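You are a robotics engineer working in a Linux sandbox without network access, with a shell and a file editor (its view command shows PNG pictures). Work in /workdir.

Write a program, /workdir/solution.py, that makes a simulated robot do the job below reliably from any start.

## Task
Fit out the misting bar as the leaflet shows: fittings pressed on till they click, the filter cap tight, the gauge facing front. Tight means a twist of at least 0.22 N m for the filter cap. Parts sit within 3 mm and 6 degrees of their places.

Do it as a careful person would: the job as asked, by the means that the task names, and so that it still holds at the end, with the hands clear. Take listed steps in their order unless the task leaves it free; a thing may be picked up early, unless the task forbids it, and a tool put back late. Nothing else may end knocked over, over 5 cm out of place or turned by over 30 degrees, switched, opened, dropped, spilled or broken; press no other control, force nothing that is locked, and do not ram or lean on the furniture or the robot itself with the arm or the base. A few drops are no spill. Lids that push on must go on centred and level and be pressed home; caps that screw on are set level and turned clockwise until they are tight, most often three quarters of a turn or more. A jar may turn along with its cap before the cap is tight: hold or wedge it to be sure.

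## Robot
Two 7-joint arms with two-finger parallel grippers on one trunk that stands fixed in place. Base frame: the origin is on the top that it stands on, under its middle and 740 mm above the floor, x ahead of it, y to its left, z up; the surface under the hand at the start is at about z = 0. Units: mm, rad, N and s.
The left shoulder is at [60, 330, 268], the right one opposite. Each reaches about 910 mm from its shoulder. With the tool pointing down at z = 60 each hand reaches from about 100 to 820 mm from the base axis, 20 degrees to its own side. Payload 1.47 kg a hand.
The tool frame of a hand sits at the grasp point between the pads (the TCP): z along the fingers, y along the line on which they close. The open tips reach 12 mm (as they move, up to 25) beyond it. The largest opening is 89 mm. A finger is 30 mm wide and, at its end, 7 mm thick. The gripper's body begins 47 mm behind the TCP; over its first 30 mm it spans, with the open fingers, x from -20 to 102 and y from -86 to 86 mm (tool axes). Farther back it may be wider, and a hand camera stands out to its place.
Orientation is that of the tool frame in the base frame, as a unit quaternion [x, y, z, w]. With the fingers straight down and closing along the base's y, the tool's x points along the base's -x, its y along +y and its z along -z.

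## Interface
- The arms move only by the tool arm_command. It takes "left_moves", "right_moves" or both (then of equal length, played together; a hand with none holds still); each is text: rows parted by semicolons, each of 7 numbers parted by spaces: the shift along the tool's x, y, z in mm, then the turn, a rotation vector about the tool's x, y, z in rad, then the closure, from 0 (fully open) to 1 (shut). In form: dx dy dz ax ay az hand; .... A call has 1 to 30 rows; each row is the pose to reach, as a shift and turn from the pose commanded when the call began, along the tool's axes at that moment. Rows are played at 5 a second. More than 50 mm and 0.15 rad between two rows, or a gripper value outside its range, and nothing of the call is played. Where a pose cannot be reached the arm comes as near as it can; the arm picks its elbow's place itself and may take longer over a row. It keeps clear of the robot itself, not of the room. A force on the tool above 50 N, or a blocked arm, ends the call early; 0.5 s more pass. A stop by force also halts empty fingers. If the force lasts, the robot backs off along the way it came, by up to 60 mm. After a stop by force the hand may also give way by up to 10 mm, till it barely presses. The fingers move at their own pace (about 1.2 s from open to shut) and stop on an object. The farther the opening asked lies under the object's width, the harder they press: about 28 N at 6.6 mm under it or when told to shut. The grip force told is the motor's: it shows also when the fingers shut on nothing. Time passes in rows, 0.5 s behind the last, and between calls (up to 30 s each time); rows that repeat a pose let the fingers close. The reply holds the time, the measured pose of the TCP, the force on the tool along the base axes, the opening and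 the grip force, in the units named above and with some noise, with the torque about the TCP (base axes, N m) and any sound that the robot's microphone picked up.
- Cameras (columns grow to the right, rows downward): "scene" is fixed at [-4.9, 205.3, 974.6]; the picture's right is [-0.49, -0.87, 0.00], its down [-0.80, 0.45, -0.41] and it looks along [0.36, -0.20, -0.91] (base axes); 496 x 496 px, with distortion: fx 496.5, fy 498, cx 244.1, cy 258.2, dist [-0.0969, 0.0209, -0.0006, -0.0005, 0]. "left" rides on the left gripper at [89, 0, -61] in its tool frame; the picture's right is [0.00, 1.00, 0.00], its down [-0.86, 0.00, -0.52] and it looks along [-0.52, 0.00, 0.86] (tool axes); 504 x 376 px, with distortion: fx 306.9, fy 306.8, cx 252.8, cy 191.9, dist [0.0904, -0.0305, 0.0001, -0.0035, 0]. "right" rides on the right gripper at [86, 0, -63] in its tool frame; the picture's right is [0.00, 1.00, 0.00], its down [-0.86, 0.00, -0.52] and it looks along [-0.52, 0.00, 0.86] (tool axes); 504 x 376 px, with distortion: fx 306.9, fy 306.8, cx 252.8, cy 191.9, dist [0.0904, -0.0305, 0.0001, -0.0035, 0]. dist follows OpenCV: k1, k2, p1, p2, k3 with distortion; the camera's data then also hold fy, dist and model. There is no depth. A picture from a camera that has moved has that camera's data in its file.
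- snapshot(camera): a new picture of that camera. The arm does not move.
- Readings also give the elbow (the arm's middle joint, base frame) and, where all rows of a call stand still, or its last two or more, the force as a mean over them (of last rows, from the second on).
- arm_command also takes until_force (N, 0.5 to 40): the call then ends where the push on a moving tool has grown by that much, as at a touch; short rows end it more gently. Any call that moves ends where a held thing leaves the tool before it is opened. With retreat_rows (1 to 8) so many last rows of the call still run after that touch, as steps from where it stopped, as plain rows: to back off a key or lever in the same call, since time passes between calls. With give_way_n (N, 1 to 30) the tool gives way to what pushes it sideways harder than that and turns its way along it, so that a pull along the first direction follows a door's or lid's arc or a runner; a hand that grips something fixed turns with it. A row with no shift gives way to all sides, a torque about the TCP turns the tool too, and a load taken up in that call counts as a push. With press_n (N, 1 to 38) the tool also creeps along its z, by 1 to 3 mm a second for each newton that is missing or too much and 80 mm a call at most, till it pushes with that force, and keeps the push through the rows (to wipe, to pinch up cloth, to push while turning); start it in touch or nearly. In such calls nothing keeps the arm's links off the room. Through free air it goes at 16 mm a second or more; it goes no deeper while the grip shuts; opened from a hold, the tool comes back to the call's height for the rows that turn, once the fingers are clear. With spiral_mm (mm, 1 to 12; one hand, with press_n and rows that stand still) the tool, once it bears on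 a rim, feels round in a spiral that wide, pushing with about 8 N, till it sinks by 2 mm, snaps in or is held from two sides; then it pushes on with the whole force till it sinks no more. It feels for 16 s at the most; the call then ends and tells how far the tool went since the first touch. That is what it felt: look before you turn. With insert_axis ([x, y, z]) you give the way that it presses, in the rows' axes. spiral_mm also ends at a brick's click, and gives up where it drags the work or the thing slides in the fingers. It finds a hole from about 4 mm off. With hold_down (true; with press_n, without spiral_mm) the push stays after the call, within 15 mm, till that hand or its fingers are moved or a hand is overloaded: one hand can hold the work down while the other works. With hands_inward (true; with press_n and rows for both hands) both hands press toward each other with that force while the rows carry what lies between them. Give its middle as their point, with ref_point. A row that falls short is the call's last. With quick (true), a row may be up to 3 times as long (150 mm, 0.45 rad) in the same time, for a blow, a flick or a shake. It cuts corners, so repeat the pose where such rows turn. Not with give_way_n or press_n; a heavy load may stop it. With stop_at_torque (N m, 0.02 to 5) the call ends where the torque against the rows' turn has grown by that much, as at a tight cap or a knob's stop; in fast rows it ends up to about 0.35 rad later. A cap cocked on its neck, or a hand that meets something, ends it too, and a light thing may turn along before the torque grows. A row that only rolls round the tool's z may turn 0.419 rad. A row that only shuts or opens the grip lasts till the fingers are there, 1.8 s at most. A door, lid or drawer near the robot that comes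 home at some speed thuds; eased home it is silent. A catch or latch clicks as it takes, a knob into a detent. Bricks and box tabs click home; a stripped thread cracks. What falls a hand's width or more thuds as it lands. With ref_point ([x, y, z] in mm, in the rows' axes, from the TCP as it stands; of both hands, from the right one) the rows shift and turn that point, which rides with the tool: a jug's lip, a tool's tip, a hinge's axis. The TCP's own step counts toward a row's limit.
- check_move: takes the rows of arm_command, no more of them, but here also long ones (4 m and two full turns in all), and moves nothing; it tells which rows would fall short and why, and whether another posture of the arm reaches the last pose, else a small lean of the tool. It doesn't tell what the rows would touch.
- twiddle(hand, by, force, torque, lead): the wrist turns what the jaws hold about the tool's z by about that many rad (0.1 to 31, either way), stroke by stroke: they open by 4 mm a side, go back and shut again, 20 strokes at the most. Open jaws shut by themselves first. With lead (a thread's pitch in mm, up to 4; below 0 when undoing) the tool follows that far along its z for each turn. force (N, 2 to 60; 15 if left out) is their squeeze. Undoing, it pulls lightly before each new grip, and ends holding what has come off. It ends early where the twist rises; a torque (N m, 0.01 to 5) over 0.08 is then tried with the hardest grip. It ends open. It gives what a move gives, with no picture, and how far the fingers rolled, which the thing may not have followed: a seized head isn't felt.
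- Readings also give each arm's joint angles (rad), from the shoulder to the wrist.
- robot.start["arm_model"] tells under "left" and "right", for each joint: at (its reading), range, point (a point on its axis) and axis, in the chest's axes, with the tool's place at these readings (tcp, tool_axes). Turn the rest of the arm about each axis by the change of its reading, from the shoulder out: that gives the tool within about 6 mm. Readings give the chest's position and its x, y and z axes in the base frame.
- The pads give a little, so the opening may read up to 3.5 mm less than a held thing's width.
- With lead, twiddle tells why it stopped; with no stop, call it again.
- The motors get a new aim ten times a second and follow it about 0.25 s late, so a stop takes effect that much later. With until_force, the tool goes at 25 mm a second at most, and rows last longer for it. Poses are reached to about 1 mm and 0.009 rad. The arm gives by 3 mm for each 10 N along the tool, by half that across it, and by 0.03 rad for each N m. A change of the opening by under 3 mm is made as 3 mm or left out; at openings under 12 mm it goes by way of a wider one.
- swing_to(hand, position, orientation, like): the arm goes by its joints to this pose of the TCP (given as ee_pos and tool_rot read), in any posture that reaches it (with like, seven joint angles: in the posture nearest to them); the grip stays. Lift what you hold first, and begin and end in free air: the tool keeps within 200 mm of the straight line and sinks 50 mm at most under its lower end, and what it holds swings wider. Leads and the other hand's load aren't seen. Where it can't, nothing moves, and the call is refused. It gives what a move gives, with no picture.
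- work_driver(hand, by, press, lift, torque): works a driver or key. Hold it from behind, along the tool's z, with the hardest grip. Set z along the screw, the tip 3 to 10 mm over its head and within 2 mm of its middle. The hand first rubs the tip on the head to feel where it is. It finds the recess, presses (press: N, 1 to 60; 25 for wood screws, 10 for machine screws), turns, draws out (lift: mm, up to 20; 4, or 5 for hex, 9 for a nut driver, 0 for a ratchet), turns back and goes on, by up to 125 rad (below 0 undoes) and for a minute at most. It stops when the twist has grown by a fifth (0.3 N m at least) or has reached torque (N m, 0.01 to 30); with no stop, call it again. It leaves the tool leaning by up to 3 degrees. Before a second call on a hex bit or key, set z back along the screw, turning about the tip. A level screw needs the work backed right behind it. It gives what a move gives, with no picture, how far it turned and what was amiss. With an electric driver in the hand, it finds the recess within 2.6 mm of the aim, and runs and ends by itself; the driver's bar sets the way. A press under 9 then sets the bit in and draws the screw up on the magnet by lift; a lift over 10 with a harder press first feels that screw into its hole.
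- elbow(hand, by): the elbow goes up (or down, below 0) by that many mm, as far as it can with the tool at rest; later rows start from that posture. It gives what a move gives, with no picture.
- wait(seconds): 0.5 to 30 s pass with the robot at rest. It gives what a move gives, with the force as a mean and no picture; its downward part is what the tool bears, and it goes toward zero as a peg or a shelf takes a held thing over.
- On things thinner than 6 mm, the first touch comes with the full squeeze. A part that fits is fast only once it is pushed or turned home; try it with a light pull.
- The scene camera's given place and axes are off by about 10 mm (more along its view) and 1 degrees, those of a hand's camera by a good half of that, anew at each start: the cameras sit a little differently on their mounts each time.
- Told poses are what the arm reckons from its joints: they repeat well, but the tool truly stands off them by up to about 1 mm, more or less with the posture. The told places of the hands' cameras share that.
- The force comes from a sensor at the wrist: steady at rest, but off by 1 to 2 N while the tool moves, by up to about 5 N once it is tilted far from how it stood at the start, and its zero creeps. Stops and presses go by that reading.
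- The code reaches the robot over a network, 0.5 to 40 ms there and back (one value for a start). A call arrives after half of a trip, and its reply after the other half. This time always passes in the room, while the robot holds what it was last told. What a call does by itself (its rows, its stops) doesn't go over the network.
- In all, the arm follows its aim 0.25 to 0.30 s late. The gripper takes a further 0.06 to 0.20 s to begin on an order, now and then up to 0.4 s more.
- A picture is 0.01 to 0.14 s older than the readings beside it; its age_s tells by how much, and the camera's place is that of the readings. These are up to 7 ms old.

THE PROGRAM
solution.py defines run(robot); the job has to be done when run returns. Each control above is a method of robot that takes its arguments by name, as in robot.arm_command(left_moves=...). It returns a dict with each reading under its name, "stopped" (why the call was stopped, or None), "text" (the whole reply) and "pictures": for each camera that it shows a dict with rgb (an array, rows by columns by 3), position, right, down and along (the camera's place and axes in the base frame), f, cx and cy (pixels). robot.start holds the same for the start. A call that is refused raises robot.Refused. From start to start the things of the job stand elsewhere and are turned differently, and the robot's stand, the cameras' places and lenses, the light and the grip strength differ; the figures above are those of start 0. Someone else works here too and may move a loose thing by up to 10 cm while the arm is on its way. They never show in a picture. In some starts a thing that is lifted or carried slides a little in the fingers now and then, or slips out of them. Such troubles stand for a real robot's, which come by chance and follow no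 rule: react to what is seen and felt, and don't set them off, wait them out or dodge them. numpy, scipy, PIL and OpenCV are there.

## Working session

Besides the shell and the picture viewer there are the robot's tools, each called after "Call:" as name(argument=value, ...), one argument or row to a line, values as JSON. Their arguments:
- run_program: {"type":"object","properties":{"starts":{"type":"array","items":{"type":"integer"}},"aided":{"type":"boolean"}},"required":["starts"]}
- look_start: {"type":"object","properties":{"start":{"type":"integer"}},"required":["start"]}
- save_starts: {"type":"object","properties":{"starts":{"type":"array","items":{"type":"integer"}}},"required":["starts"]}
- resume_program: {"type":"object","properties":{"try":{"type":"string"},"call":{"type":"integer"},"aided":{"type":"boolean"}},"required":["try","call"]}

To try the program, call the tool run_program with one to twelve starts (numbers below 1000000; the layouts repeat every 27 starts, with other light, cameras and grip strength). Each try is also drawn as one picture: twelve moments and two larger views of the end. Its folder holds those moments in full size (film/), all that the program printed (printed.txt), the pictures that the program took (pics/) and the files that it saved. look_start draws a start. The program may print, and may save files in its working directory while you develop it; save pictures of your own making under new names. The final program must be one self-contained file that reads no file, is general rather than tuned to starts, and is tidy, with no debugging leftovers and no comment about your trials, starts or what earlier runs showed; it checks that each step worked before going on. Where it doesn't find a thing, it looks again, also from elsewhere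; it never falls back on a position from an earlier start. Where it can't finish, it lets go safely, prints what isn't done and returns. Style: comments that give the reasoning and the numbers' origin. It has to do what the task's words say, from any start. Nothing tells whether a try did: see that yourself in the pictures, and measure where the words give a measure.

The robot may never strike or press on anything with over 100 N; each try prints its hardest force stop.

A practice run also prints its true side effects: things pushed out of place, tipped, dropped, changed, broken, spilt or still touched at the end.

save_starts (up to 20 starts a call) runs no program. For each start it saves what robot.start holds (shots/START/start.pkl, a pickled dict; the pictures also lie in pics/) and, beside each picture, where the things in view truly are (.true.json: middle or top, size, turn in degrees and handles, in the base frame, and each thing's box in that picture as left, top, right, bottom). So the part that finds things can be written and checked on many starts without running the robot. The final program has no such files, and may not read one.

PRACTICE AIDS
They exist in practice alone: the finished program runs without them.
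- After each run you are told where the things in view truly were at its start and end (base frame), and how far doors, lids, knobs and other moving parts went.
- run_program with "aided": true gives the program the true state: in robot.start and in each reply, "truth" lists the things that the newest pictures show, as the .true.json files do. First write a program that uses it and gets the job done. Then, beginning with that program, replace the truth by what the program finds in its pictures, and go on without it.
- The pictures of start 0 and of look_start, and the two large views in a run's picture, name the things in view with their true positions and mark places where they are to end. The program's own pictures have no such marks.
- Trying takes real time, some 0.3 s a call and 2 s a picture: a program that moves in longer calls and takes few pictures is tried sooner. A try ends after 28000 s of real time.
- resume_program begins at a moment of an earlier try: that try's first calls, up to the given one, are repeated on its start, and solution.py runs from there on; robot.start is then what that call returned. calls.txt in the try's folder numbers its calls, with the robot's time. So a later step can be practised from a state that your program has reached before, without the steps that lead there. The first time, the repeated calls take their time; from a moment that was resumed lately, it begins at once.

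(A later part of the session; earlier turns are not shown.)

```bash
cd /workdir; cat src/d_space.py src/e_hand.py
```

```text
# --------------------------------------------------------------------------------------
# Keeping clear. A light thing is pushed away without any force stop, so every pose and
# path is checked against a model of the hand and of everything that was seen.
# --------------------------------------------------------------------------------------

WIDEST = 88.8
PAD_HALF, PAD_LENGTH = 15.0, 37.0


def tip_reach(gap):
    """How far the fingertips stand beyond the TCP: they swing on an arc (found by touch)."""
    return np.interp(gap, [0, 20, 40, 60, WIDEST], [25.2, 26.1, 25.2, 22.1, 13.1])


def fingertip(gap):
    """The middle of the inner edge of the fingertip on the tool's +y side."""
    gap = np.asarray(gap, float)
    return np.stack([0 * gap, gap / 2, tip_reach(gap)], -1)


# A finger's pad, its backing, its link and its knuckle, as (low, high) from that edge.
FINGER_BOXES = np.array([((-15.5, 0, -PAD_LENGTH), (15.5, 6.5, 0)), ((-8.5, 0, -41), (8.5, 13, -7)),
                         ((-15, 1, -53), (15, 32, -39)), ((-16, 1, -92), (16, 51, -51))])


def finger_corners(gap):
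    """The corners of both fingers' boxes in the tool frame: (..., box, corner, 3)."""
    one = np.array([box_corners(*box) for box in FINGER_BOXES]) + fingertip(gap)[..., None, None, :]
    return np.concatenate([one, one * [1, -1, 1]], -3)


# Palm, body, the block at its back, camera, camera stalk and wrist, each 3 mm over size.
BODY_BOXES = np.array([((-25, -55, -78), (34, 55, -42)), ((-40, -55, -153), (40, 55, -72)),
                       ((-61, -18, -121), (-30, 18, -75)), ((69, -16, -100), (113, 16, -59)),
                       ((33, -16, -128), (92, 16, -88)), ((-42, -53, -200), (42, 53, -150))], float)
BODY_CORNERS = np.vstack([box_corners(*box) for box in BODY_BOXES])
HAND_BOX = np.array([(-61, -96, -200), (113, 96, 27)], float)

# The arms' own columns and the pole between them, with the berth that the robot keeps.
ROBOT_BALLS = np.array(rod((60, 330, -20), (60, 330, 290), 78) + rod((60, -330, -20), (60, -330, 290), 78)
                       + rod((20, 0, 0), (20, 0, 90), 85) + rod((0, 0, 90), (-60, 0, 700), 60))


class Space:
    """The obstacles of the moment, in the base frame."""

    def __init__(self, things, balls=ROBOT_BALLS, floor=0.0):
        things = [t for t in things if t.pose is not None]
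        self.floor = floor
        self.balls = np.vstack([np.reshape(balls, (-1, 4))] + [moved_balls(t.pose, t.shape.balls) for t in things])
        self.slabs = [(inverse(t.pose @ frame), low, high) for t in things for frame, low, high in t.shape.slabs]

    def from_flats(self, points):
        """Distance from points to the table and the slabs."""
        room = points[..., 2] - self.floor
        for into, low, high in self.slabs:
            room = np.minimum(room, box_distance(carry(into, points), low, high))
        return room

    def ground(self, points):
        """The height of the table, board, rack or plate under each point. Their outermost
        3 mm don't count, or a part that lies against one would seem to lie on it."""
        height = np.zeros(points.shape[:-1])
        for into, low, high in self.slabs:
            if into[2, 2] > 0.99 and high[2] <= RACK_TOP:
                flat = carry(into, points)[..., :2]
                height = np.maximum(height, high[2] * ((flat > low[:2] + 3) & (flat < high[:2] - 3)).all(-1))
        return height

    def from_balls(self, balls):
        """The room between each set of balls (sets, balls, 4) and the obstacles' balls."""
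        room, others = np.full(len(balls), np.inf), self.balls
        for k in range(balls.shape[1] if len(others) else 0):
            centres = balls[:, k, :3]
            square = dot(centres, centres)[:, None] - 2 * centres @ others[:, :3].T + dot(others[:, :3], others[:, :3])
            room = np.minimum(room, (np.sqrt(np.abs(square)) - others[:, 3]).min(-1) - balls[:, k, 3])
        return room

    def round_balls(self, balls):
        """The room left round each set of balls."""
        return np.minimum((self.from_flats(balls[..., :3]) - balls[..., 3]).min(-1), self.from_balls(balls))

    def round_points(self, points):
        return self.round_balls(np.insert(points, 3, 0, axis=1)[:, None])

    def covered(self, points):
        """Whether some obstacle stands on the table right under each point."""
        return self.from_balls(np.insert(points * [1, 1, 0] + 8 * UP, 3, 0, axis=1)[:, None]) < -1

    def under_hand(self, tools, gap):
        """The room between the hand, at each tool pose, and the table and the slabs."""
        fingers = finger_corners(np.broadcast_to(gap, len(tools))).reshape(len(tools), 64, 3)
        return np.minimum(*(self.from_flats(carry(tools, corners)).min(-1) for corners in (fingers, BODY_CORNERS)))

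    def beside_hand(self, tools, gap, enough=30.0):
        """The room between the hand and the obstacles' balls, counted up to `enough`."""
        room, places = np.full(len(tools), float(enough)), tools[:, :3, 3]
        extent = places.min(0, initial=np.inf), places.max(0, initial=-np.inf)
        balls = self.balls[box_distance(self.balls[:, :3], *extent) - self.balls[:, 3] < 215 + enough]  # the hand's length
        points = carry(inverse(tools), balls[:, :3])
        tool, ball = np.nonzero(box_distance(points, *HAND_BOX) - balls[:, 3] < enough)
        points = points[tool, ball]
        points[:, 1] = np.abs(points[:, 1])
        from_tip = points - fingertip(np.broadcast_to(gap, len(tools))[tool])
        gaps = [box_distance(points, *box) for box in BODY_BOXES] + [box_distance(from_tip, *box) for box in FINGER_BOXES]
        np.minimum.at(room, tool, np.min(gaps, 0) - balls[ball, 3])
        return room

    def round_hand(self, tools, gap):
        return np.minimum(self.under_hand(tools, gap), self.beside_hand(tools, gap))


def moved_balls(frames, balls):
    centres = carry(frames, balls[:, :3])
    return np.concatenate([centres, np.broadcast_to(balls[:, 3:], centres.shape[:-1] + (1,))], -1)


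class Chain:
    """An arm's kinematics, from the joint axes that the robot tells at the start."""

    def __init__(self, model, chest):
        self.at = np.array(model["at"])
        self.low, self.high = np.array(model["range"]).T
        self.points = carry(chest, model["point"] + [model["tcp"]])
        self.axes = unit(np.array(model["axis"]) @ chest[:3, :3].T)
        self.tool = chest[:3, :3] @ Rotation.from_matrix(np.transpose(model["tool_axes"])).as_matrix()
        self.shoulder = self.points[0]
        self.crosses = np.array([np.cross(np.eye(3), axis) for axis in self.axes])

    def forward(self, joints):
        """Tool poses, and the points and axes of the joints, for a stack of postures."""
        change = (joints - self.at)[..., None, None]
        turns = np.eye(3) + np.sin(change) * self.crosses + (1 - np.cos(change)) * (self.crosses @ self.crosses)
        axes, place = np.eye(3), np.tile(self.shoulder, (len(joints), 1))
        places, lines = [], []
        for j in range(7):
            axes = axes @ turns[:, j]
            places.append(place)
            lines.append(axes @ self.axes[j])
            place = place + axes @ (self.points[j + 1] - self.points[j])
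        return pose(place, axes @ self.tool), np.stack(places, 1), np.stack(lines, 1)

    def solve(self, tools, joints):
        """Damped Newton steps to the tool poses. The third joint keeps the elbow's swivel."""
        joints, error = joints.copy(), np.ones(len(joints))
        live = np.arange(len(joints))
        for _ in range(30):
            reached, places, lines = self.forward(joints[live])
            swing = Rotation.from_matrix(tools[live, :3, :3] @ np.swapaxes(reached[:, :3, :3], 1, 2)).as_rotvec()
            miss = np.hstack([(tools[live, :3, 3] - reached[:, :3, 3]) / 300, swing])  # 300 mm count as 1 rad
            error[live] = np.abs(miss).max(1)
            rates = np.concatenate([np.cross(lines, reached[:, None, :3, 3] - places) / 300, lines], 2)
            rates[:, 2] = 0
            step = (rates @ np.linalg.solve(np.swapaxes(rates, 1, 2) @ rates + 1e-3 * np.eye(6), miss[..., None]))[..., 0]
            joints[live] += step / np.maximum(1, 2 * np.abs(step).max(1, keepdims=True))
            live = live[error[live] > 3e-4]
            if not len(live):
                break
        joints[:, ::2] = (joints[:, ::2] + np.pi) % (2 * np.pi) - np.pi
        return joints, error < 2e-3

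    def strain(self, joints):
        """How awkward postures are: near a limit, folded, stretched or with a straight wrist."""
        spare = np.minimum(joints - self.low, self.high - joints)
        cost = (0.6 * np.abs(joints[:, 2]) + 5 * np.maximum(0.45 - spare, 0).sum(1)
                + 5 * np.maximum(0.6 - joints[:, 5], 0) + 3 * np.maximum(np.abs(joints[:, 3] - 1.85) - 0.85, 0))
        return np.where((spare.min(1) < 0.12) | (joints[:, 5] < 0.3) | (joints[:, 3] < 0.65), np.inf, cost)

    def link_balls(self, joints):
        """Balls round the elbow, the forearm and the wrist."""
        tools, places, _ = self.forward(joints)
        elbow, wrist, flange = places[:, 3], places[:, 5], places[:, 6]
        centres = [elbow + (wrist - elbow) * share for share in np.linspace(0, 1, 6)]
        centres += [flange, carry(tools, (0, 0, -200)), carry(tools, (0, 0, -250))]
        radii = np.broadcast_to([[75.], [70], [65], [65], [65], [65], [48], [48], [58]], (len(joints), 9, 1))
        return np.concatenate([np.stack(centres, 1), radii], 2)

    def postures(self, tools, space, rise=0.0):
        """For each tool pose the easiest posture, at the top of a straight rise, and its strain."""
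        swivels = np.array([0, -0.5, 0.5, -1.0, 1.0])
        index, swivel = grid(np.arange(len(tools)), swivels)
        wrists = carry(tools, (0, 0, -247))[index] - self.shoulder
        joints = np.zeros((len(index), 7))
        joints[:, 0] = self.axes[0, 2] * heading(wrists) - 0.6 * swivel
        joints[:, 2], joints[:, 3], joints[:, 5] = swivel, 1.9, 1.3
        joints[:, 6] = step_of(inverse(self.forward(joints)[0]) @ tools[index])[:, 5] * self.roll_sense()
        cost = np.zeros(len(index))
        for height in sorted({0.0, rise}):
            live = np.flatnonzero(np.isfinite(cost))
            if not len(live):
                break
            solved, reached = self.solve(raised(tools[index[live]], height), joints[live])
            room = space.round_balls(self.link_balls(solved))
            jumped = (np.abs(solved - joints[live]).max(1) > 1.2) & (height > 0)
            strain = self.strain(solved) + np.maximum(25 - room, 0) / 20
            cost[live] = np.where(reached & (room > 3) & ~jumped, np.maximum(cost[live], strain), np.inf)
            joints[live] = solved
        best = cost.reshape(-1, len(swivels)).argmin(1) + np.arange(len(tools)) * len(swivels)
        return joints[best], cost[best]

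    def perch(self, joints, height):
        """The posture that a straight rise from the one given leads to, as far as it is easy."""
        tool = self.forward(joints[None])[0]
        for rise in np.linspace(0, height, 2 + int(max(height, 0) / 30))[1:] if height > 0 else ():
            solved, reached = self.solve(raised(tool, rise), joints[None])
            if not reached[0] or self.strain(solved)[0] > self.strain(joints[None])[0] + 1:
                break
            joints = solved[0]
        return joints

    def tool_at(self, joints):
        return self.forward(joints[None])[0][0]

    def roll_sense(self):
        return np.sign(self.axes[6] @ self.tool[:, 2])


# --------------------------------------------------------------------------------------
# Moving a hand.
# --------------------------------------------------------------------------------------


BERTH = 20.0  # the room that is kept on the way through free air


def told_camera(picture):
    axes = np.column_stack([picture["right"], picture["down"], picture["along"]])
    return pose(picture["position"], Rotation.from_matrix(axes).as_matrix())


class Hand:
    """One arm with its gripper and camera. `link.reply` holds the newest readings."""

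    def __init__(self, side, link):
        self.side, self.link, self.robot = side, link, link.robot
        start = link.reply
        chest = pose(start["chest position"], np.transpose(start["chest axes"]))
        self.chain = Chain(link.robot.start["arm_model"][side], chest)
        self.outward = np.sign(self.chain.shoulder[1])
        self.opening = WIDEST  # the opening that was last asked for
        self.part, self.grasp = None, None  # what it holds, and that part's pose in the tool frame
        self.hold, self.origin = None, None  # how it holds it, and where it took it from
        self.mount = inverse(self.pose) @ told_camera(start["pictures"][side])
        self.correction = pose()  # from the camera's told place to its true one
        self.calibrated, self.casts = False, []

    def reading(self, name):
        return np.array(self.link.reply[f"{self.side}_{name}"], float)

    @property
    def pose(self):
        return pose(self.reading("ee_pos"), Rotation.from_quat(self.reading("tool_rot")).as_matrix())

    @property
    def joints(self):
        return self.reading("joint angles")

    @property
    def gap(self):
        return float(self.reading("finger_gap"))

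    @property
    def force(self):
        return self.reading("contact_force")

    @property
    def torque(self):
        """About the vertical."""
        return self.reading("wrist_torque")[2]

    @property
    def foot_height(self):
        """The height of the lowest point of what it holds."""
        return np.inf if self.part is None else carry(self.pose @ self.grasp, self.part.shape.corners)[:, 2].min()

    def play(self, steps, **options):
        """Plays rows of shifts and turns along the tool's axes; returns why they stopped."""
        closure = np.clip(1 - self.opening / WIDEST, 0, 1)
        rows = ";".join(" ".join(f"{v:.4f}" for v in (*step, closure)) for step in steps)
        return self.link.call("arm_command", **{f"{self.side}_moves": rows}, **options)["stopped"]

    def rows_to(self, target, stride):
        step = step_of(inverse(self.pose) @ target)
        count = int(np.clip(np.ceil(max(length(step[:3]) / stride, length(step[3:]) / 0.12)), 1, 30))
        return np.outer(np.arange(1, count + 1) / count, step)

    def glide(self, target, stride=40.0):
        """A straight move through free air. Rows count from the commanded pose, so taking
        the step from the measured one also takes out the arm's standing error."""
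        stopped = self.play(self.rows_to(target, stride))
        if stopped or length(self.pose[:3, 3] - target[:3, 3]) > 5:
            raise Setback(f"the {self.side} hand did not get there: {stopped or 'out of reach'}")

    def feel(self, target, force, stride=3.0):
        """A slow straight move that ends at a touch; returns whether there was one."""
        return bool(self.play(self.rows_to(target, stride), until_force=force))

    def shift(self, by, rows=1, **options):
        """A step along the base axes from the commanded pose, for use under load."""
        step = np.r_[self.pose[:3, :3].T @ by, 0, 0, 0]
        return self.play(np.outer(np.arange(1, rows + 1) / rows, step), **options)

    def grip(self, opening):
        if abs(opening - self.opening) > 0.5:
            self.opening = opening
            self.play(np.zeros((1, 6)))

    def lower(self, target, force=6.0):
        """A straight move toward things, slow enough to stop at one that was not seen."""
        if self.feel(target, force, 25.0) or length(self.pose[:3, 3] - target[:3, 3]) > 5:
            raise Setback(f"something is in the {self.side} hand's way")

    def rise(self, height):
        """Straight up by that much, or as far as the arm goes with ease."""
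        height = self.chain.tool_at(self.chain.perch(self.joints, height))[2, 3] - self.chain.tool_at(self.joints)[2, 3]
        if height > 5:
            self.glide(raised(self.pose, height))

    def relax(self, free):
        """Takes back the arm's push, given the force that it read in free air. The figures
        are the arm's give in mm per N, sideways and downward."""
        push = self.force - free
        if length(push) > 3:
            self.shift(push * [0.3, 0.3, 0.6])

    def room(self, tools, space):
        """The room round the hand and what it holds."""
        room = space.round_hand(tools, self.gap)
        return room if self.part is None else np.minimum(room, space.round_balls(moved_balls(tools @ self.grasp, self.part.shape.balls)))

    def room_along(self, start, stop, space):
        """The least room on the way between two postures, or none if the robot would not
        take that way: it keeps within 200 mm of the straight line and sinks 50 mm at most."""
        joints = np.linspace(start, stop, 3 + int(np.abs(stop - start).max() / 0.1))
        tools = self.chain.forward(joints)[0]
        places = tools[:, :3, 3]
        line = places[-1] - places[0]
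        share = np.clip((places - places[0]) @ line / max(line @ line, 1e-6), 0, 1)
        if (length(places - places[0] - np.outer(share, line)).max() > 170
                or places[:, 2].min() < min(places[0, 2], places[-1, 2]) - 40):
            return -np.inf
        room = np.minimum(self.room(tools, space), space.round_balls(self.chain.link_balls(joints)))
        # The ends are what they are; on the way no less room than there is accepted.
        return room.min() - min(BERTH, room[0] - 2, room[-1] - 2)

    def tucked(self, joints):
        """A high, elbow-up posture, fingers down, that faces the same way as the one given."""
        wrist = self.chain.forward(joints[None])[1][0, 5] - self.chain.shoulder
        return np.array([self.chain.axes[0, 2] * heading(wrist), -0.3, 0, 1.8, 0, np.pi - 1.5, joints[6]])

    def travel(self, goal, space):
        """Swings to a posture, straight if there is room, else by way of higher ones.
        Returns whether there was a way."""
        start = self.joints
        ends = self.tucked(start), self.tucked(goal)
        between = (ends[0] + ends[1]) / 2
        ways = [[], [(between + (start + goal) / 2) / 2], [between], [ends[0]], [ends[1]], ends, [ends[0], between, ends[1]]]
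        for way in ways:
            stops = [self.joints, *way, goal]
            if all(self.room_along(a, b, space) >= 0 for a, b in zip(stops, stops[1:])):
                try:
                    for joints in stops[1:]:
                        self.swing(joints)
                    return True
                except self.robot.Refused:
                    continue
        return False

    def swing(self, joints):
        if np.abs(joints - self.joints).max() < 0.01:
            return
        tool = self.chain.tool_at(joints)
        reply = self.link.call("swing_to", hand=self.side, position=tool[:3, 3].tolist(), like=joints.tolist(),
                               orientation=Rotation.from_matrix(tool[:3, :3]).as_quat().tolist())
        if reply["stopped"]:
            raise Setback(f"the {self.side} hand's swing was stopped: {reply['stopped']}")

    def viewpoints(self, target, distance, space, dislike):
        """The best postures from which the camera sees a point; `dislike` rates lines of sight."""
        tools = leaning_tools(circle(12), [0, 17 * DEG, 34 * DEG], circle(6))
        # The target is put 9 degrees off the picture's middle, on the side away from the fingers.
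        sights = (tools @ self.mount)[:, :3, :3] @ unit([0, -0.16, 1])
        tools[:, :3, 3] = target - sights * distance - tools[:, :3, :3] @ self.mount[:3, 3]
        good = (self.room(tools, space) >= BERTH) & (sights[:, 2] < -0.6)
        joints, cost = self.chain.postures(tools[good], space)
        cost += 0.25 * np.abs(joints - self.joints).max(1) + 1.5 * angle(sights[good], -UP) ** 2 + dislike(sights[good])
        return [joints[k] for k in np.argsort(cost)[:5] if np.isfinite(cost[k])]

    def rest_posture(self):
        """Tucked up and turned out to its own side, clear of the other arm's work."""
        joints = self.tucked(self.joints)
        joints[0] = self.chain.axes[0, 2] * self.outward * 65 * DEG
        return joints


class Link:
    """Passes calls to the robot and keeps the newest readings and sounds."""

    def __init__(self, robot):
        self.robot, self.reply, self.sounds = robot, robot.start, []

    def call(self, name, **arguments):
        self.reply = getattr(self.robot, name)(**arguments)
        if self.reply.get("heard"):
            self.sounds.append(str(self.reply["heard"]))
        return self.reply
```

```bash
cd /workdir; cat src/f_bench.py src/g_plan.py
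```

```text
# --------------------------------------------------------------------------------------
# Knowing the table: the first survey, and keeping up with things that get moved.
# --------------------------------------------------------------------------------------

# Heights that the hands stay over while things are unaccounted for: the leaflet, the
# stand with its tallest riser and nozzle, and a riser in its rack.
OVER_LEAFLET, OVER_STAND, OVER_PARTS = 270.0, 195.0, 145.0
SLID = np.array([4, 4, 1e-3, 1e-6, 1e-6, 0.15])  # how far a thing at rest may be from where it was seen
# The least merit of a real find. Steel scores low, and white has many look-alikes.
ENOUGH_MERIT = {"gauge": 0.3, "screen": 0.3, "stopper": 0.5, "leaflet": 0.25}


def believable(thing, score):
    return score > ENOUGH_MERIT.get(thing.name, 0.38)


class Bench:
    """The two hands and all that is known of the table. One hand works at a time."""

    def __init__(self, robot):
        self.robot, self.link = robot, Link(robot)
        self.hands = [Hand(side, self.link) for side in ("left", "right")]
        self.hand = self.hands[1]  # the one at work
        self.stand, self.boards, self.leaflet, self.parts = make_things()
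        self.clutter, self.floor = [], OVER_LEAFLET

    def things(self, *but):
        everything = (self.stand, self.leaflet, *self.boards, *self.clutter, *self.parts)
        return [thing for thing in everything if thing.pose is not None and thing not in but]

    def other(self, hand):
        return self.hands[hand is self.hands[0]]

    def space(self, hand, *but, parked=True):
        """What a hand has to keep clear of, with the other arm at rest or else where it is."""
        other = self.other(hand)
        joints = other.rest_posture() if parked else other.joints
        return Space(self.things(*but), np.vstack([ROBOT_BALLS, other.chain.link_balls(joints[None])[0]]), self.floor)

    def park(self, hand):
        if np.abs(hand.rest_posture() - hand.joints).max() > 0.2:
            if not hand.travel(hand.rest_posture(), self.space(hand, parked=False)):
                raise Setback(f"the {hand.side} arm finds no way to its rest")

    def go(self, hand, joints):
        """Makes a hand the one at work and takes it to a posture; returns whether it got there."""
        self.park(self.other(hand))
        self.hand = hand
        return hand.travel(joints, self.space(hand))

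    def snap(self):
        return View(self.robot.snapshot(camera=self.hand.side)["pictures"][self.hand.side], self.hand)

    def look(self, hand, target, distance, count=1, dislike=lambda sights: 0):
        """Up to `count` pictures of a point from different sides, from farther off if need be."""
        views, target = [], np.asarray(target, float)

        def rating(sights):
            alike = [np.maximum(0.7 - angle(sights, target - view.eye), 0) for view in views]
            return dislike(sights) + 5 * np.max(alike, 0, initial=0)

        for _ in range(count):
            postures = (joints for farther in (1, 1.2, 1.45) for joints in hand.viewpoints(target, distance * farther, self.space(hand), rating))
            if any(self.go(hand, joints) for joints in postures):
                views.append(self.snap())
        return views

    def look_with_either(self, target, distance, count=1, **options):
        """The same by the hand at work, unless the other is much nearer or it cannot."""
        far = [length(hand.chain.shoulder - target) - 200 * (hand is self.hand) for hand in self.hands]
        for k in np.argsort(far):
            views = self.look(self.hands[k], target, distance, count, **options)
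            if views:
                return views
        return []

    def spot(self, views, thing, place=None, radius=190):
        """Searches the pictures for a thing, near a place or all over; returns whether it is found."""
        area = () if place is None else (np.maximum(place[:2] - radius, (80, -800)), place[:2] + radius)
        thing.pose = None
        self.restack()
        frame, score = search(views, thing, self.things(), *area) if views else (None, 0)
        if believable(thing, score):
            thing.pose = frame
            self.restack()
        return thing.pose is not None

    def restack(self):
        """What is mounted goes with the stand."""
        for part in self.parts:
            if part.mounted is not None:
                part.pose = None if self.stand.pose is None else self.stand.pose @ part.mounted

    def find(self, thing, near=None):
        """Looks for a thing round a place, then over the whole table, and then from close by."""
        thing.pose, floor = None, self.floor
        self.restack()
        self.floor = max(floor, OVER_STAND if thing.flat else OVER_PARTS)
        try:
            for place in ([] if near is None else [near]) + [np.array([300., y, 0]) for y in (150, -150, 420, -420)]:
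                if self.spot(self.look_with_either(place * [1, 1, 0], 380, 3), thing, place, 230):
                    self.floor, place = floor, thing.middle
                    if self.spot(self.look_with_either(place, 320 if thing.flat else 230, 3), thing, place, 190 if thing.flat else 60):
                        return
                    self.floor = max(floor, OVER_STAND if thing.flat else OVER_PARTS)
        finally:
            self.floor = floor
        raise Lost(f"the {thing.name} is nowhere to be seen")

    def still_there(self, views, thing, spread=SLID):
        """Fits a thing anew where it was last seen. False if the pictures show that place without it."""
        others = self.things(thing)
        frame = fit(views, thing.shape, thing.pose, spread, others)
        share, shown = agreement(views, thing.shape, frame, others)
        if share > 0.24:  # an empty place matches about 0.1 of an outline by chance
            thing.pose = frame
            self.restack()
        return share > 0.24 or shown < 0.5

    def check_surroundings(self, place):
        """One picture from where the hand is, to see that the things near a place are still there."""
        views = [self.snap()]
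        loose = [part for part in self.parts if part.pose is not None and part.mounted is None]
        near = [thing for thing in [self.stand, *loose] if length(thing.middle - place) < (260 if thing.flat else 130)]
        moved = [thing for thing in near if not self.still_there(views, thing, SLID * [1, 1, 1, 1, 1, 0.15 if thing.flat else 1])]
        if moved:
            raise Moved(moved)
        return views

    def survey(self):
        """Finds the large things from high up, then each camera's true place, then the parts."""
        for hand in self.hands:
            hand.rise(350 - hand.pose[2, 3])
        high = {hand: [view for y in (480, 250, 0) for view in self.look(hand, (360, y * hand.outward, 0), 480)] for hand in self.hands[::-1]}
        views = sum(high.values(), [])
        if not self.spot(views, self.stand):
            self.find(self.stand)
        if not self.spot(views, self.leaflet, np.array([560, self.stand.pose[1, 3]]), 300):
            self.find(self.leaflet, self.stand.middle + 280 * X)
        for hand, board in zip(self.hands, self.boards):
            if not self.spot(views, board, self.stand.middle + 330 * hand.outward * Y, 200):
                self.find(board)
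        self.clutter, self.floor = [find_clutter(views, self.things())], OVER_PARTS
        for hand, board in zip(self.hands, self.boards):
            own = self.look(hand, self.stand.middle, 290, 5)
            if not self.spot(own, self.stand, self.stand.middle):
                self.find(self.stand)
            calibrate(hand, own + high[hand], [self.stand])
            own += self.look(hand, board.middle, 380, 4)
            choose_rack(own, board)
            calibrate(hand, own + high[hand], [self.stand, board], (7, 5, 3, 2, 2))
            hand.calibrated = True
            views += own
        self.leaflet.pose = fit(views, self.leaflet.shape, self.leaflet.pose, FLAT)
        self.clutter = []
        self.clutter = [find_clutter(views, self.things())]
        missing = [part for part in self.parts if not self.spot(views, part)]
        self.floor = 0.0
        return missing


# --------------------------------------------------------------------------------------
# Planning holds. The hand always comes straight down and leaves straight up, but it may
# lean: a part that lies is taken by a corner of the pads with the hand leaning one way,
# and stands upright once the hand leans the other way.
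# --------------------------------------------------------------------------------------

Hold = namedtuple("Hold", "tool width narrow wide cost")  # the tool's pose in the part's frame; three openings
Way = namedtuple("Way", "cost hand hold frame joints opening")  # a hold on a part that is in the pose `frame`
HOVER = 70.0  # the straight way down that is planned for


def pad_contact(shape, tips):
    """For fingertips in each pose: the width that the pads meet, its middle along the closing
    line, the whole part's half width about that, the size of the contact and its place."""
    points = carry(inverse(tips), shape.points)
    x, y, z = np.moveaxis(points, -1, 0)
    # The hand may be 1.5 mm off: what could be met sets the width, what surely is sets the size.
    between = (np.abs(x) < PAD_HALF + 1.5) & (z < 1.5)
    on_pad = (np.abs(x) < PAD_HALF - 1.5) & (z < -1.5) & (z > 1.5 - PAD_LENGTH)
    starts = np.flatnonzero(np.diff(shape.owner, prepend=-1))
    sides, sizes = [], []
    for out in (y, -y):
        sides.append(np.max(out, 1, where=between, initial=-99))
        crest = out > np.maximum.reduceat(out, starts, 1)[:, shape.owner] - 0.25
        touched = on_pad & crest & (out > sides[-1][:, None] - 0.7)  # the pads give by about that
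        extent = [np.max(v, 1, where=touched, initial=-99) - np.min(v, 1, where=touched, initial=99) for v in (x, z)]
        sizes.append(np.hypot(*np.maximum(extent, 0)))
    middle = (sides[0] - sides[1]) / 2
    place = touched @ shape.points / np.maximum(touched.sum(1), 1)[:, None]
    return sides[0] + sides[1], middle, np.abs(y - middle[:, None]).max(1), np.minimum(*sizes), place


def holds_on(part):
    """The sound holds on a part. The pads' leading corner reaches past its axis by some
    overlap at some station, or else the pads close on its two ends."""
    tall, overlaps = part.shape.corners[:, 2].max(), [4.5, 6, 7.5, 10, 15]
    stations = np.arange(3, tall + 25, 3 if tall < 60 else 6)
    roll, lean, overlap, station = grid(part.rolls, np.arange(0, 91, 15) * DEG, overlaps, stations)
    corners = pose(np.outer(overlap, X) + np.outer(station, UP)) @ turn(Y, -lean)
    tips = turn(UP, roll) @ corners @ pose(-PAD_HALF * X) @ FINGERS_DOWN
    roll, beyond, aside = grid(part.rolls, overlaps, [0, -5, 5, -9, 9])
    by_the_ends = turn(UP, roll) @ pose(np.outer(beyond, X) + np.outer(aside, Y), np.column_stack([Y, UP, X]))
    tips, overlap = np.concatenate([tips, by_the_ends]), np.r_[overlap, beyond]
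    width, middle, half, size, place = pad_contact(part.shape, tips)
    tools = tips @ pose(np.outer(middle, Y) - np.outer(tip_reach(width), UP))
    narrow, wide = 2 * half + 6, np.minimum(2 * half + 13, WIDEST)
    # A long contact keeps the part from swivelling; a short lever keeps its foot on aim.
    cost = 10 / np.maximum(size, 1) + 4 / overlap + length(place - part.shape.middle) / 80 + place[:, 2] / 150
    alone = Space([], np.insert(part.shape.points[::5], 3, 0, axis=1), -np.inf)
    good = np.flatnonzero((size > 4.5) & (narrow < WIDEST))
    good = good[alone.beside_hand(tools[good], narrow[good]) > 2.9]
    return [Hold(tools[k] @ turn(UP, flip), width[k], narrow[k], wide[k], cost[k]) for k in good for flip in (0, np.pi)]


def pressing_holds(height):
    """Shut fingertips on a point of the axis: flat on it or, leaning, by the middle of an edge."""
    tips = [pose()] + [turn(axis, side * lean * DEG) @ pose(side * edge) for lean in (10, 20) for side in (1, -1)
                       for axis, edge in ((X, 6.5 * Y), (Y, -PAD_HALF * X))]
    return [Hold(pose(height * UP) @ tip @ FINGERS_DOWN @ pose(-tip_reach(0) * UP), 0, 0, 0, 4 * angle(tip[:3, 2], UP)) for tip in tips]


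def lean_cost(tools):
    """A leaning hand is less exact, and sees little with its camera on the under side."""
    lean = angle(tools[..., :3, 2], -UP)
    return np.where(lean < 95 * DEG, 0.5 * (lean / (45 * DEG)) ** 2 + 0.3 * np.maximum(-tools[..., 2, 0], 0), np.inf)


def clear_ways(space, holds, frames, costs):
    """Tries each hold on a part in each pose. Returns the pairs that leave room: their holds'
    and poses' numbers, the tool's poses, the openings to come with and the costs."""
    which, where = grid(range(len(holds)), range(len(frames)))
    tools, width, narrow, wide, _ = (np.array(column)[which] for column in zip(*holds))
    tools = frames[where] @ tools
    cost = np.broadcast_to(costs, len(frames))[where] + lean_cost(tools)
    live = np.flatnonzero(np.isfinite(cost))
    for gap in (width, narrow):
        live = live[space.under_hand(tools[live], gap[live]) > 1.2]
    for gap, height in ((narrow, 0), (width, 0), (narrow, 10), (narrow, 30), (narrow, HOVER)):
        room = space.beside_hand(raised(tools[live], height), gap[live], 10)
        cost[live] += 0.6 * (1 - room / 10) ** 2
        live = live[room > 1]
    tools, narrow, wide = tools[live], narrow[live], wide[live]
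    roomy = (space.under_hand(tools, wide) > 1.2) & (space.beside_hand(tools, wide, 10) > 3)
    return which[live], where[live], tools, np.where(roomy, wide, narrow), cost[live] + 0.3 * ~roomy


def best_ways(hand, space, holds, frames, costs=0.0):
    """For each hold the best way to have it on a part in one of these poses, or None."""
    ways = [None] * len(holds)
    which, where, tools, opening, cost = clear_ways(space, holds, frames, costs)
    joints, strain = hand.chain.postures(tools, space, HOVER)
    cost = cost + 0.6 * strain
    for k in np.argsort(-cost):
        if np.isfinite(cost[k]):
            ways[which[k]] = Way(cost[k], hand, holds[which[k]], frames[where[k]], joints[k], opening[k])
    return ways


def cheapest(ways):
    return min(filter(None, ways), key=lambda way: way.cost, default=None)


def best_move(bench, part, frame, goals):
    """The best way to take a part that is in a pose, such that the same hold brings it to a
    goal. `goals` gives each hand the poses to choose from and their costs."""
    starts = frame @ turn(UP, part.turns)
    tools = np.array([hold.tool for hold in part.holds])
    spaces = {hand: bench.space(hand, part) for hand in goals}
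    # What a hold costs at the least lets the search stop early; fingertips under the table rule it out.
    placed = starts[:, None] @ tools
    tips = carry(placed, [(-PAD_HALF, 0, 25), (PAD_HALF, 0, 25)])
    least = np.where((tips[..., 2] - Space(bench.things()).ground(tips)).min(-1) > 0, lean_cost(placed), np.inf).min(0)
    least += [hold.cost for hold in part.holds] + lean_cost(next(iter(goals.values()))[0][:, None] @ tools).min(0)
    order = [k for k in np.argsort(least) if np.isfinite(least[k])]
    best = None
    for first in range(0, len(order), 16):
        if best and best.cost < least[order[first]] + 1:
            break
        for hand, (frames, costs) in goals.items():
            takes = list(filter(None, best_ways(hand, spaces[hand], [part.holds[k] for k in order[first:first + 16]], starts)))
            puts = best_ways(hand, spaces[hand], [take.hold for take in takes], frames, costs) if takes else []
            extra = 0.15 * (hand is not bench.hand)  # changing hands takes time
            best = cheapest([best] + [take._replace(cost=take.cost + put.cost + take.hold.cost + extra) for take, put in zip(takes, puts) if put])
    return best


def resting_poses(bench, part):
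    """Poses in which a part may be put down, on the three roomiest level places near it."""
    space = Space(bench.things(part))
    places = np.column_stack(grid(np.arange(200, 460, 15), np.arange(-500, 501, 15), [0.]))
    places[:, 2] = space.ground(places)
    room = space.from_balls(np.insert(places, 3, 0, axis=1)[:, None])
    rating = np.minimum(room, 130) - 0.05 * length(places - part.middle) - 0.08 * length(places - bench.stand.middle)
    rating[room < part.shape.middle[2] + 20] = -np.inf
    tilts = turn(Y, np.arange(75, 106) * DEG) @ turn(UP, 90 * DEG) @ pose(-part.shape.middle)
    lying = tilts[carry(tilts, part.shape.corners)[..., 2].min(1).argmax()]  # with its middle lowest
    upright = [pose()] if part.name in ("cap", "tap") else []
    for _ in range(3):
        if np.isfinite(rating.max()):
            place = places[rating.argmax()]
            rating[length(places - place) < 120] = -np.inf
            for frame in upright + list(turn(UP, circle(8)[[2, 6, 1, 7, 0, 3, 5, 4]]) @ lying):
                yield pose(place - UP * carry(frame, part.shape.corners)[:, 2].min()) @ frame


def free_turns(hand, space, starts, gap, by, joints=None):
    """For a hand that points straight down from each pose: its posture, and how much of a
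    turn about the vertical its surroundings and its last joint allow (none if out of reach)."""
    joints, strain = hand.chain.postures(starts, space, HOVER) if joints is None else (joints, 0)
    angles = np.linspace(0, by, 2 + int(abs(by) / (5 * DEG)))
    room = space.round_hand((starts[:, None] @ turn(UP, -angles)).reshape(-1, 4, 4), gap).reshape(len(starts), -1)
    rolls = joints[:, 6:] - hand.chain.roll_sense() * angles
    free = np.logical_and.accumulate((room > 2) & (np.abs(rolls) < hand.chain.high[6] - 0.35), axis=1).sum(1)
    return joints, np.where((free > 0) & np.isfinite(strain), np.abs(angles)[free - 1], -np.inf)
```

```bash
cd /workdir; cat src/h_job.py
```

```text
# --------------------------------------------------------------------------------------
# The job.
# --------------------------------------------------------------------------------------

# Where a part goes, in the stand's frame: its foot when home, how far above that the foot
# first meets the mouth, how far above it the part is let go, and the yaws that will do.
Seat = namedtuple("Seat", "foot mouth loose yaws")
ANY_YAW = circle(24)
SPIGOT_HOME, NOZZLE_DEPTH = 37.2, 9.2


def socket(x, y):
    return Seat((x, y, SPIGOT_HOME), RING_TOP - SPIGOT_HOME, 2.0, ANY_YAW)


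SEATS = {  # in the leaflet's order
    **{f"{colour} riser": socket(RINGS[colour], ROW) for colour in RISERS},
    **{f"{colour} nozzle": Seat((RINGS[colour], ROW, SPIGOT_HOME + tall - NOZZLE_DEPTH), NOZZLE_DEPTH, 2.5, ANY_YAW) for colour, tall in RISERS.items()},
    "stopper": socket(RINGS["white"], ROW),
    "screen": Seat((HOUSING, -ROW, 35), 39, 18, ANY_YAW),
    "cap": Seat((HOUSING, -ROW, 63), 22, 7, ANY_YAW),  # it passes over the screen and bears 10 mm above home
    "coupling": Seat((INLET, -ROW, 44), 18, 9, ANY_YAW),
    "tap": Seat((TAP_STEM, -ROW, 47), 10.5, 2.0, circle(6)),
    "gauge": socket(GAUGE_SOCKET, -ROW),
}
NEEDS = {**{f"{colour} nozzle": f"{colour} riser" for colour in RISERS}, "cap": "screen"}
HARDEST_PUSH = 46.0  # push fits take up to 45 N, and the arm stops itself at 50
PITCH, STROKE = 3.0, -150 * DEG  # the cap's thread; clockwise from above
TIGHT = 0.36  # N m: well over the 0.22 asked for, and under the 0.6 at which the pads slip


class Fitter(Bench):
    """Takes the parts to the stand and makes them fast."""

    def home(self, part, rise=0.0):
        return self.stand.pose @ pose(np.add(SEATS[part.name].foot, rise * UP))

    def seat_goals(self, part, hands):
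        """For each hand the poses in which the part may be let go on the stand, and their costs."""
        seat = SEATS[part.name]
        frames = self.home(part, seat.loose) @ turn(UP, seat.yaws)
        if part.name != "cap":
            return {hand: (frames, 0.0) for hand in hands}
        # The cap goes on where a long stroke can follow.
        hold = part.holds[0]
        turns = {hand: free_turns(hand, self.space(hand, part), frames @ hold.tool, hold.narrow, STROKE)[1] for hand in hands}
        return {hand: (frames, np.where(free > 30 * DEG, 2 * (abs(STROKE) - free), np.inf)) for hand, free in turns.items()}

    def arrive(self, way):
        """Goes to a perch straight above a way's pose, high enough to pass over the stand."""
        hand = way.hand
        joints = hand.chain.perch(way.joints, OVER_STAND - HOVER - min(way.frame[2, 3], (way.frame @ way.hold.tool)[2, 3] - 25))
        if not (self.go(hand, joints) or self.go(hand, way.joints)):
            raise Setback(f"no free way for the {hand.side} hand")

    def leave(self):
        self.hand.rise(OVER_STAND + 25 - min(self.hand.pose[2, 3], self.hand.foot_height + 25))

    # ---- Taking and carrying

    def take(self, part, way):
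        hand, hold = way.hand, way.hold
        part.pose = way.frame
        hand.grip(way.opening)
        self.arrive(way)
        for height in (45, 30):
            self.check_surroundings(part.middle)
            tool = part.pose @ hold.tool
            if self.space(hand, part).round_hand(tool[None], way.opening)[0] < 0:
                raise Setback(f"no room to take the {part.name} after all")
            hand.lower(raised(tool, height))
        free = hand.force
        if hand.feel(tool, 4):
            if hand.pose[2, 3] > tool[2, 3] + 2.5:
                raise Setback(f"the fingers met something on their way to the {part.name}")
            hand.glide(raised(hand.pose, 0.7))
        hand.grip(0)
        # The pads give by up to 3.5 mm, and a nozzle's hexagon may lie flats or corners out.
        if not -5 < hand.gap - hold.width < 4.5:
            raise Setback(f"the fingers did not close on the {part.name} as planned")
        # The pads centre and square the part; only its place along them is as it lay.
        slack = step_of(inverse(hand.pose) @ tool) * [1, 0, 1, 0, 1, 0]
        hand.part, hand.hold, hand.grasp, hand.origin = part, hold, twist(slack) @ inverse(hold.tool), part.pose
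        part.pose, part.mounted = None, None
        hand.glide(raised(hand.pose, 25), 8)
        self.leave()

    def check_grasp(self, view):
        """Finds the part between the pads anew; returns how far it has slid."""
        hand, part = self.hand, self.hand.part
        if hand.gap < 3:
            raise Setback(f"the {part.name} slipped out")
        frame, seen = locate_in_hand(view, part, hand.pose @ hand.grasp)
        if not seen:
            raise Setback(f"the {part.name} is not to be seen between the pads")
        slid = apart(part, frame, hand.pose @ hand.grasp)
        hand.grasp = inverse(hand.pose) @ frame
        return slid

    def bring_over(self, goals, height):
        """Takes what is held to a height over the best of the goals that `goals()` gives,
        looking twice on the way down. Returns the tool's pose at that goal."""
        hand, part = self.hand, self.hand.part
        for _ in range(3):
            way, = best_ways(hand, self.space(hand), [hand.hold._replace(tool=inverse(hand.grasp))], *goals())
            if way is None:
                break
            self.arrive(way)
            try:
                for above in (height + 20, height):
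                    self.check_grasp(self.check_surroundings(way.frame[:3, 3])[0])
                    frames = goals()[0]
                    tool = frames[length((frames - way.frame)[:, :3, :3]).sum(1).argmin()] @ inverse(hand.grasp)
                    if self.space(hand).round_hand(tool[None], hand.gap)[0] < -0.5 or angle(tool[:3, 2], hand.pose[:3, 2]) > 10 * DEG:
                        raise Moved([])
                    hand.lower(raised(tool, above))
                return tool, way.opening
            except Moved as trouble:
                self.leave()
                self.catch_up(trouble.things, hand)
        raise Setback(f"the {part.name} can't be brought to its place as it is held")

    def let_go(self, opening):
        hand = self.hand
        hand.grip(opening)
        part, hand.part = hand.part, None
        if part is not None and part.mounted is None:
            part.pose = hand.pose @ hand.grasp
        hand.glide(raised(hand.pose, 20), 8)
        self.leave()

    def lay_down(self, frames):
        """Puts what is held down in one of these poses, by touch."""
        hand, part = self.hand, self.hand.part
        tool, opening = self.bring_over(lambda: (frames, 0.0), 5 + part.spigot)
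        free = hand.force
        hand.feel(raised(tool, -3), 3, 2)
        hand.relax(free)
        self.let_go(opening)
        self.find(part, part.middle)

    def insert(self, part):
        """Lowers what is held into its seat as far as it goes without force."""
        hand, seat = self.hand, SEATS[part.name]
        for _ in range(3):
            tool, opening = self.bring_over(lambda: self.seat_goals(part, [hand])[hand], seat.mouth - seat.loose + 5)
            free = hand.force

            def depth():
                return tool[2, 3] + seat.mouth - seat.loose - hand.pose[2, 3]

            # Stopped in the chamfer or on the rim, it feels round for the hole.
            if hand.feel(tool, 5, 2) and depth() < 4.5:
                hand.play(np.zeros((1, 6)), press_n=10, spiral_mm=4, insert_axis=(-hand.pose[2, :3]).tolist())
            hand.relax(free)
            if depth() > 4:
                part.mounted = pose(np.add(seat.foot, (seat.mouth - depth()) * UP), (inverse(self.stand.pose) @ tool @ hand.grasp)[:3, :3])
                self.restack()
                return opening
            self.leave()
        raise Setback(f"the {part.name} does not find its seat")

    def rearrange(self, part):
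        """A way to move a part to where it can be taken well, or else a neighbour out of its way."""
        near = [p for p in self.parts if p.pose is not None and p.mounted is None and length(p.middle - part.middle) < 110]
        for moved in sorted(near, key=lambda p: length(p.middle - part.middle)):
            for rest in resting_poses(self, moved):
                frames = rest @ turn(UP, moved.turns)
                way = best_move(self, moved, moved.pose, {hand: (frames, 0.0) for hand in self.hands})
                if way and (moved is not part or best_move(self, part, rest, self.seat_goals(part, self.hands))):
                    return moved, way, frames
        raise Setback(f"the {part.name} can't be got hold of")

    def mount(self, part):
        """Brings a part to its seat, by way of the table if it lies badly."""
        for _ in range(4):
            way = best_move(self, part, part.pose, self.seat_goals(part, self.hands))
            if way:
                self.take(part, way)
                opening = self.insert(part)
                if part.name != "cap":
                    self.let_go(opening)
                return
            moved, way, frames = self.rearrange(part)
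            self.take(moved, way)
            self.lay_down(frames)
        raise Setback(f"the {part.name} still lies badly")

    # ---- Making fast

    def touch_top(self, part):
        """Sets shut fingertips on a mounted part; returns how far it stands above home."""
        tall = part.shape.corners[:, 2].max()
        way = self.best_way_on(part, pressing_holds(tall), self.home(part) @ turn(UP, ANY_YAW))
        hand = way.hand
        hand.grip(0)
        self.arrive(way)
        before = self.stand.pose
        self.check_surroundings(part.middle)
        tool = self.stand.pose @ inverse(before) @ way.frame @ way.hold.tool
        hand.lower(raised(tool, part.mounted[2, 3] - SEATS[part.name].foot[2] + 8))
        self.free = hand.force
        if not hand.feel(raised(tool, -4), 3, 2):
            raise Setback(f"the {part.name} is not in its seat")
        return tool

    def best_way_on(self, part, holds, frames):
        ways = [cheapest(best_ways(hand, self.space(hand, part), holds, frames, 0.4 * (hand is not self.hand))) for hand in self.hands]
        if not any(ways):
            raise Setback(f"no hand gets at the {part.name} on the stand")
        return cheapest(ways)

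    def press(self, part):
        """Pushes a part home with the fingertips, in steps of about 5 N, till it clicks. The
        arm drifts sideways as it pushes, so each step also steers back onto the axis."""
        tool, hand = self.touch_top(part), self.hand
        clicks, limit = (part.name != "screen"), (HARDEST_PUSH if part.name != "screen" else 8)  # the screen only slides in
        start = hand.pose[:3, 3]
        for _ in range(25):
            push, height = hand.force - self.free, hand.pose[2, 3] - tool[2, 3]
            if self.clicked() or push[2] > limit - 1 or height < (-2 if clicks else 1.2):
                break
            steer = (start - hand.pose[:3, 3] + 0.35 * push) * [1, 1, 0]
            if hand.shift(steer - UP * min(3.5, (limit - push[2]) * 0.6 + 0.3)):
                break
        done = self.clicked() or abs(hand.pose[2, 3] - tool[2, 3]) < (0.8 if clicks else 1.8)
        hand.relax(self.free)
        hand.shift(10 * UP)
        self.leave()
        if not done:
            raise Setback(f"the {part.name} did not click")

    def clicked(self):
        return any("snap" in sound or "click" in sound for sound in self.link.sounds)

    def grip_from_above(self, part, hold, frames, by):
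        """Takes hold of a mounted part in the one of these poses that allows most of a turn."""
        best = (-np.inf,)
        for hand in self.hands:
            joints, free = free_turns(hand, self.space(hand, part), frames @ hold.tool, hold.narrow, by)
            k = free.argmax()
            best = max(best, (free[k] + 0.3 * (hand is self.hand), Way(0, hand, hold, frames[k], joints[k], hold.narrow)), key=lambda b: b[0])
        if best[0] == -np.inf:
            raise Setback(f"no hand gets at the {part.name} from above")
        way = best[1]
        way.hand.grip(way.opening)
        self.arrive(way)
        before = self.stand.pose
        self.check_surroundings(part.middle)
        tool = self.stand.pose @ inverse(before) @ way.frame @ hold.tool
        way.hand.lower(raised(tool, 25))
        way.hand.lower(tool, 4)
        way.hand.grip(0)
        if abs(way.hand.gap - hold.width) > 4:
            raise Setback(f"the fingers did not close on the {part.name}")

    def free_turn(self, part, gap, by):
        hand = self.hand
        return np.sign(by) * max(free_turns(hand, self.space(hand, part), hand.pose[None], gap, by, hand.joints[None])[1][0], 0)

    def roll(self, by, sink=0.0, pace=0.12, **options):
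        """Turns the downward hand about the vertical, by `pace` rad a row."""
        rows = int(abs(by) / pace) + 1
        return self.hand.play(np.outer(np.arange(1, rows + 1) / rows, [0, 0, sink, 0, 0, -by]), **options)

    def screw_on(self, cap):
        """Turns the cap down stroke by stroke till the twist rises, then degree by degree."""
        hold, hand = cap.holds[0], self.hand
        if hand.part is not cap:
            self.grip_from_above(cap, hold, self.stand.pose @ cap.mounted @ turn(UP, ANY_YAW), STROKE)
        hand, hand.part = self.hand, None
        start, stroke = hand.pose, self.free_turn(cap, hold.narrow, STROKE)
        lowest = (self.home(cap, -1) @ hold.tool)[2, 3]
        slack, twist_now, turned = hand.torque, 0.0, 0.0
        hand.shift(-2.5 * UP)  # a light push lets the thread take
        while twist_now < TIGHT and turned < 5.5 * 2 * np.pi and stroke < -20 * DEG:
            sink = min(-stroke / (2 * np.pi) * PITCH, max(hand.pose[2, 3] - lowest, 0))
            if self.roll(stroke, sink, stop_at_torque=0.25):
                # A stop springs back a little, so the twist is read at rest.
                for _ in range(14):
                    hand.play([[0, 0, 0, 0, 0, 1 * DEG]] * 3)
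                    twist_now = max(twist_now, hand.torque - slack)
                    if twist_now > TIGHT:
                        break
            turned += angle(start[:3, 0], hand.pose[:3, 0])
            if twist_now > 0.27:  # tight enough, even if a weak grip slips before TIGHT
                break
            hand.grip(hold.narrow)
            self.roll(angle(start[:3, 0], hand.pose[:3, 0]), pace=0.4)
            hand.glide(pose((*start[:2, 3], hand.pose[2, 3]), start[:3, :3]))
            slack = hand.torque
            hand.grip(0)
        self.let_go(hold.narrow)
        tool = self.touch_top(cap)
        above = self.hand.pose[2, 3] - tool[2, 3]
        self.leave()
        cap.mounted = pose(np.add(SEATS["cap"].foot, above * UP))
        if twist_now < 0.27 or above > 2.5:
            raise Setback(f"the cap is not tight: {twist_now:.2f} N m, {above:.1f} mm above home")

    def read_dial(self, gauge):
        """Fits the gauge's yaw in its socket, with the side that shows the needle as its face."""
        across = gauge.pose[:3, 1]
        views = self.look_with_either(carry(gauge.pose, DIAL[:3, 3]), 190, 2, dislike=lambda sights: 8 * np.maximum(0.6 - np.abs(sights @ across), 0))
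        others = self.things(gauge)
        frames = [fit(views, gauge.shape, gauge.pose @ turn(UP, by * DEG), np.array([1, 1, 2, 0.01, 0.01, 0.3]), others) for by in (0, -25, 25)]
        frame = max(frames, key=lambda frame: agreement(views, gauge.shape, frame, others)[0])
        votes = []
        for view in views:
            sign = 1 if (view.eye - frame[:3, 3]) @ frame[:3, 1] < 0 else -1
            face = frame @ turn(UP, np.pi * (sign < 0)) @ DIAL @ pose(10 * UP)
            if unit(view.eye - face[:3, 3]) @ face[:3, 2] > 0.33:
                # The needle is at least 19 % darker than the dial; the plain back varies by 2 %.
                votes.append(sign * (needle_contrast(view, face) - 0.07))
        if not votes or agreement(views, gauge.shape, frame, others)[0] < 0.24:
            raise Setback("the gauge's dial can't be made out")
        yaw = heading(inverse(self.stand.pose)[:3, :3] @ frame[:3, 0] * np.sign(sum(votes)))
        gauge.mounted = pose(gauge.mounted[:3, 3]) @ turn(UP, yaw)
        self.restack()
        return yaw

    def face_front(self, gauge):
        """Turns the gauge, still loose in its socket. Flat pads on its faces square it exactly."""
        hold = Hold(pose(UP * (56 + tip_reach(20))) @ FINGERS_DOWN, 20, 34, 34, 0)
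        for attempt in range(5):
            yaw = self.read_dial(gauge)
            if abs(yaw) < 4 * DEG and attempt:
                return
            self.grip_from_above(gauge, hold, gauge.pose @ turn(UP, gauge.turns), -yaw)
            off = (heading(inverse(self.stand.pose)[:3, :3] @ self.hand.pose[:3, 0]) - yaw + np.pi / 2) % np.pi - np.pi / 2
            by = self.free_turn(gauge, hold.narrow, -yaw - off)
            self.roll(by, stop_at_torque=0.2)
            gauge.mounted = pose(gauge.mounted[:3, 3]) @ turn(UP, yaw + off + by)
            self.restack()
            self.let_go(hold.narrow)
        raise Setback("the gauge does not turn to the front")

    # ---- Setbacks

    def catch_up(self, things, hand=None):
        for thing in things:
            self.find(thing, thing.middle if thing.pose is not None else None)
        if hand:
            self.park(self.other(hand))
            self.hand = hand

    def recover(self, part, trouble):
        """Gets the hand empty and clear, and finds out where the part now is."""
        hand = self.hand
        last = None if part.pose is None else part.middle
        if hand.part is not None and hand.gap > 3:
            self.leave()
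            self.lay_down(hand.origin @ turn(UP, hand.part.turns))
            return
        if hand.part is not None:
            last, hand.part = hand.pose[:3, 3], None
        if hand.opening == 0 and hand.gap > 3:
            hand.grip(hand.gap + 8)
        hand.shift(10 * UP)
        self.leave()
        self.catch_up([thing for thing in getattr(trouble, "things", []) if thing is not part])
        if not self.seated(part):
            self.find(part, last)

    def seated(self, part):
        """Looks whether a part is in its seat, loose or home."""
        seat = SEATS[part.name]
        part.pose, part.mounted = None, None
        views = self.look_with_either(self.home(part, 20)[:3, 3], 260, 2)
        if not self.still_there(views, self.stand, SLID * [1, 1, 1, 1, 1, 0.15]):
            self.catch_up([self.stand])
        others = self.things()
        yaws = circle(12)[:6] if part.name == "gauge" else seat.yaws[:1]
        frames = [fit(views, part.shape, self.home(part, rise) @ turn(UP, yaw), np.array([1, 1, 4, 0.02, 0.02, 0.3]), others) for rise in (1, 9) for yaw in yaws]
        frame = max(frames, key=lambda frame: agreement(views, part.shape, frame, others)[0])
        local = inverse(self.stand.pose) @ frame
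        if agreement(views, part.shape, frame, others)[0] > 0.35 and local[2, 3] < seat.foot[2] + seat.mouth - 3:
            part.mounted = pose((*seat.foot[:2], local[2, 3])) @ turn(UP, heading(local[:3, 0]))
            self.restack()
        return part.mounted is not None

    def fit_out(self, part):
        """Mounts a part and makes it fast, taking up the work again after each setback."""
        self.link.sounds.clear()
        for _ in range(6):
            try:
                if part.pose is None:
                    self.find(part)
                if part.mounted is None:
                    self.mount(part)
                if part.name == "gauge":
                    self.face_front(part)
                if part.name == "cap":
                    self.screw_on(part)
                else:
                    self.press(part)
                part.mounted[2, 3] = SEATS[part.name].foot[2]
                self.restack()
                return True
            except Lost as trouble:
                print(f"{part.name}: {trouble}")
                break
            except (Setback, self.robot.Refused) as trouble:
                print(f"{part.name}: {trouble}")
                try:
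                    self.recover(part, trouble)
                except (Setback, self.robot.Refused) as trouble:
                    print(f"{part.name}: {trouble}")
        return False

    def work(self):
        """Does the job; returns the names of the parts that are not made fast."""
        for part in self.parts:
            part.holds = holds_on(part) if part.name != "cap" else [Hold(pose(UP * (7 + tip_reach(48.4))) @ FINGERS_DOWN, 48.4, 57, 63, 0)]
        self.catch_up(self.survey())
        parts, undone = {part.name: part for part in self.parts}, []
        for name in SEATS:
            if NEEDS.get(name) in undone or not self.fit_out(parts[name]):
                undone.append(name)
        for hand in self.hands:
            self.park(hand)
        return undone


def run(robot):
    undone = Fitter(robot).work()
    print("Not done: " + ", ".join(undone) if undone else "The misting bar is fitted out.")
```

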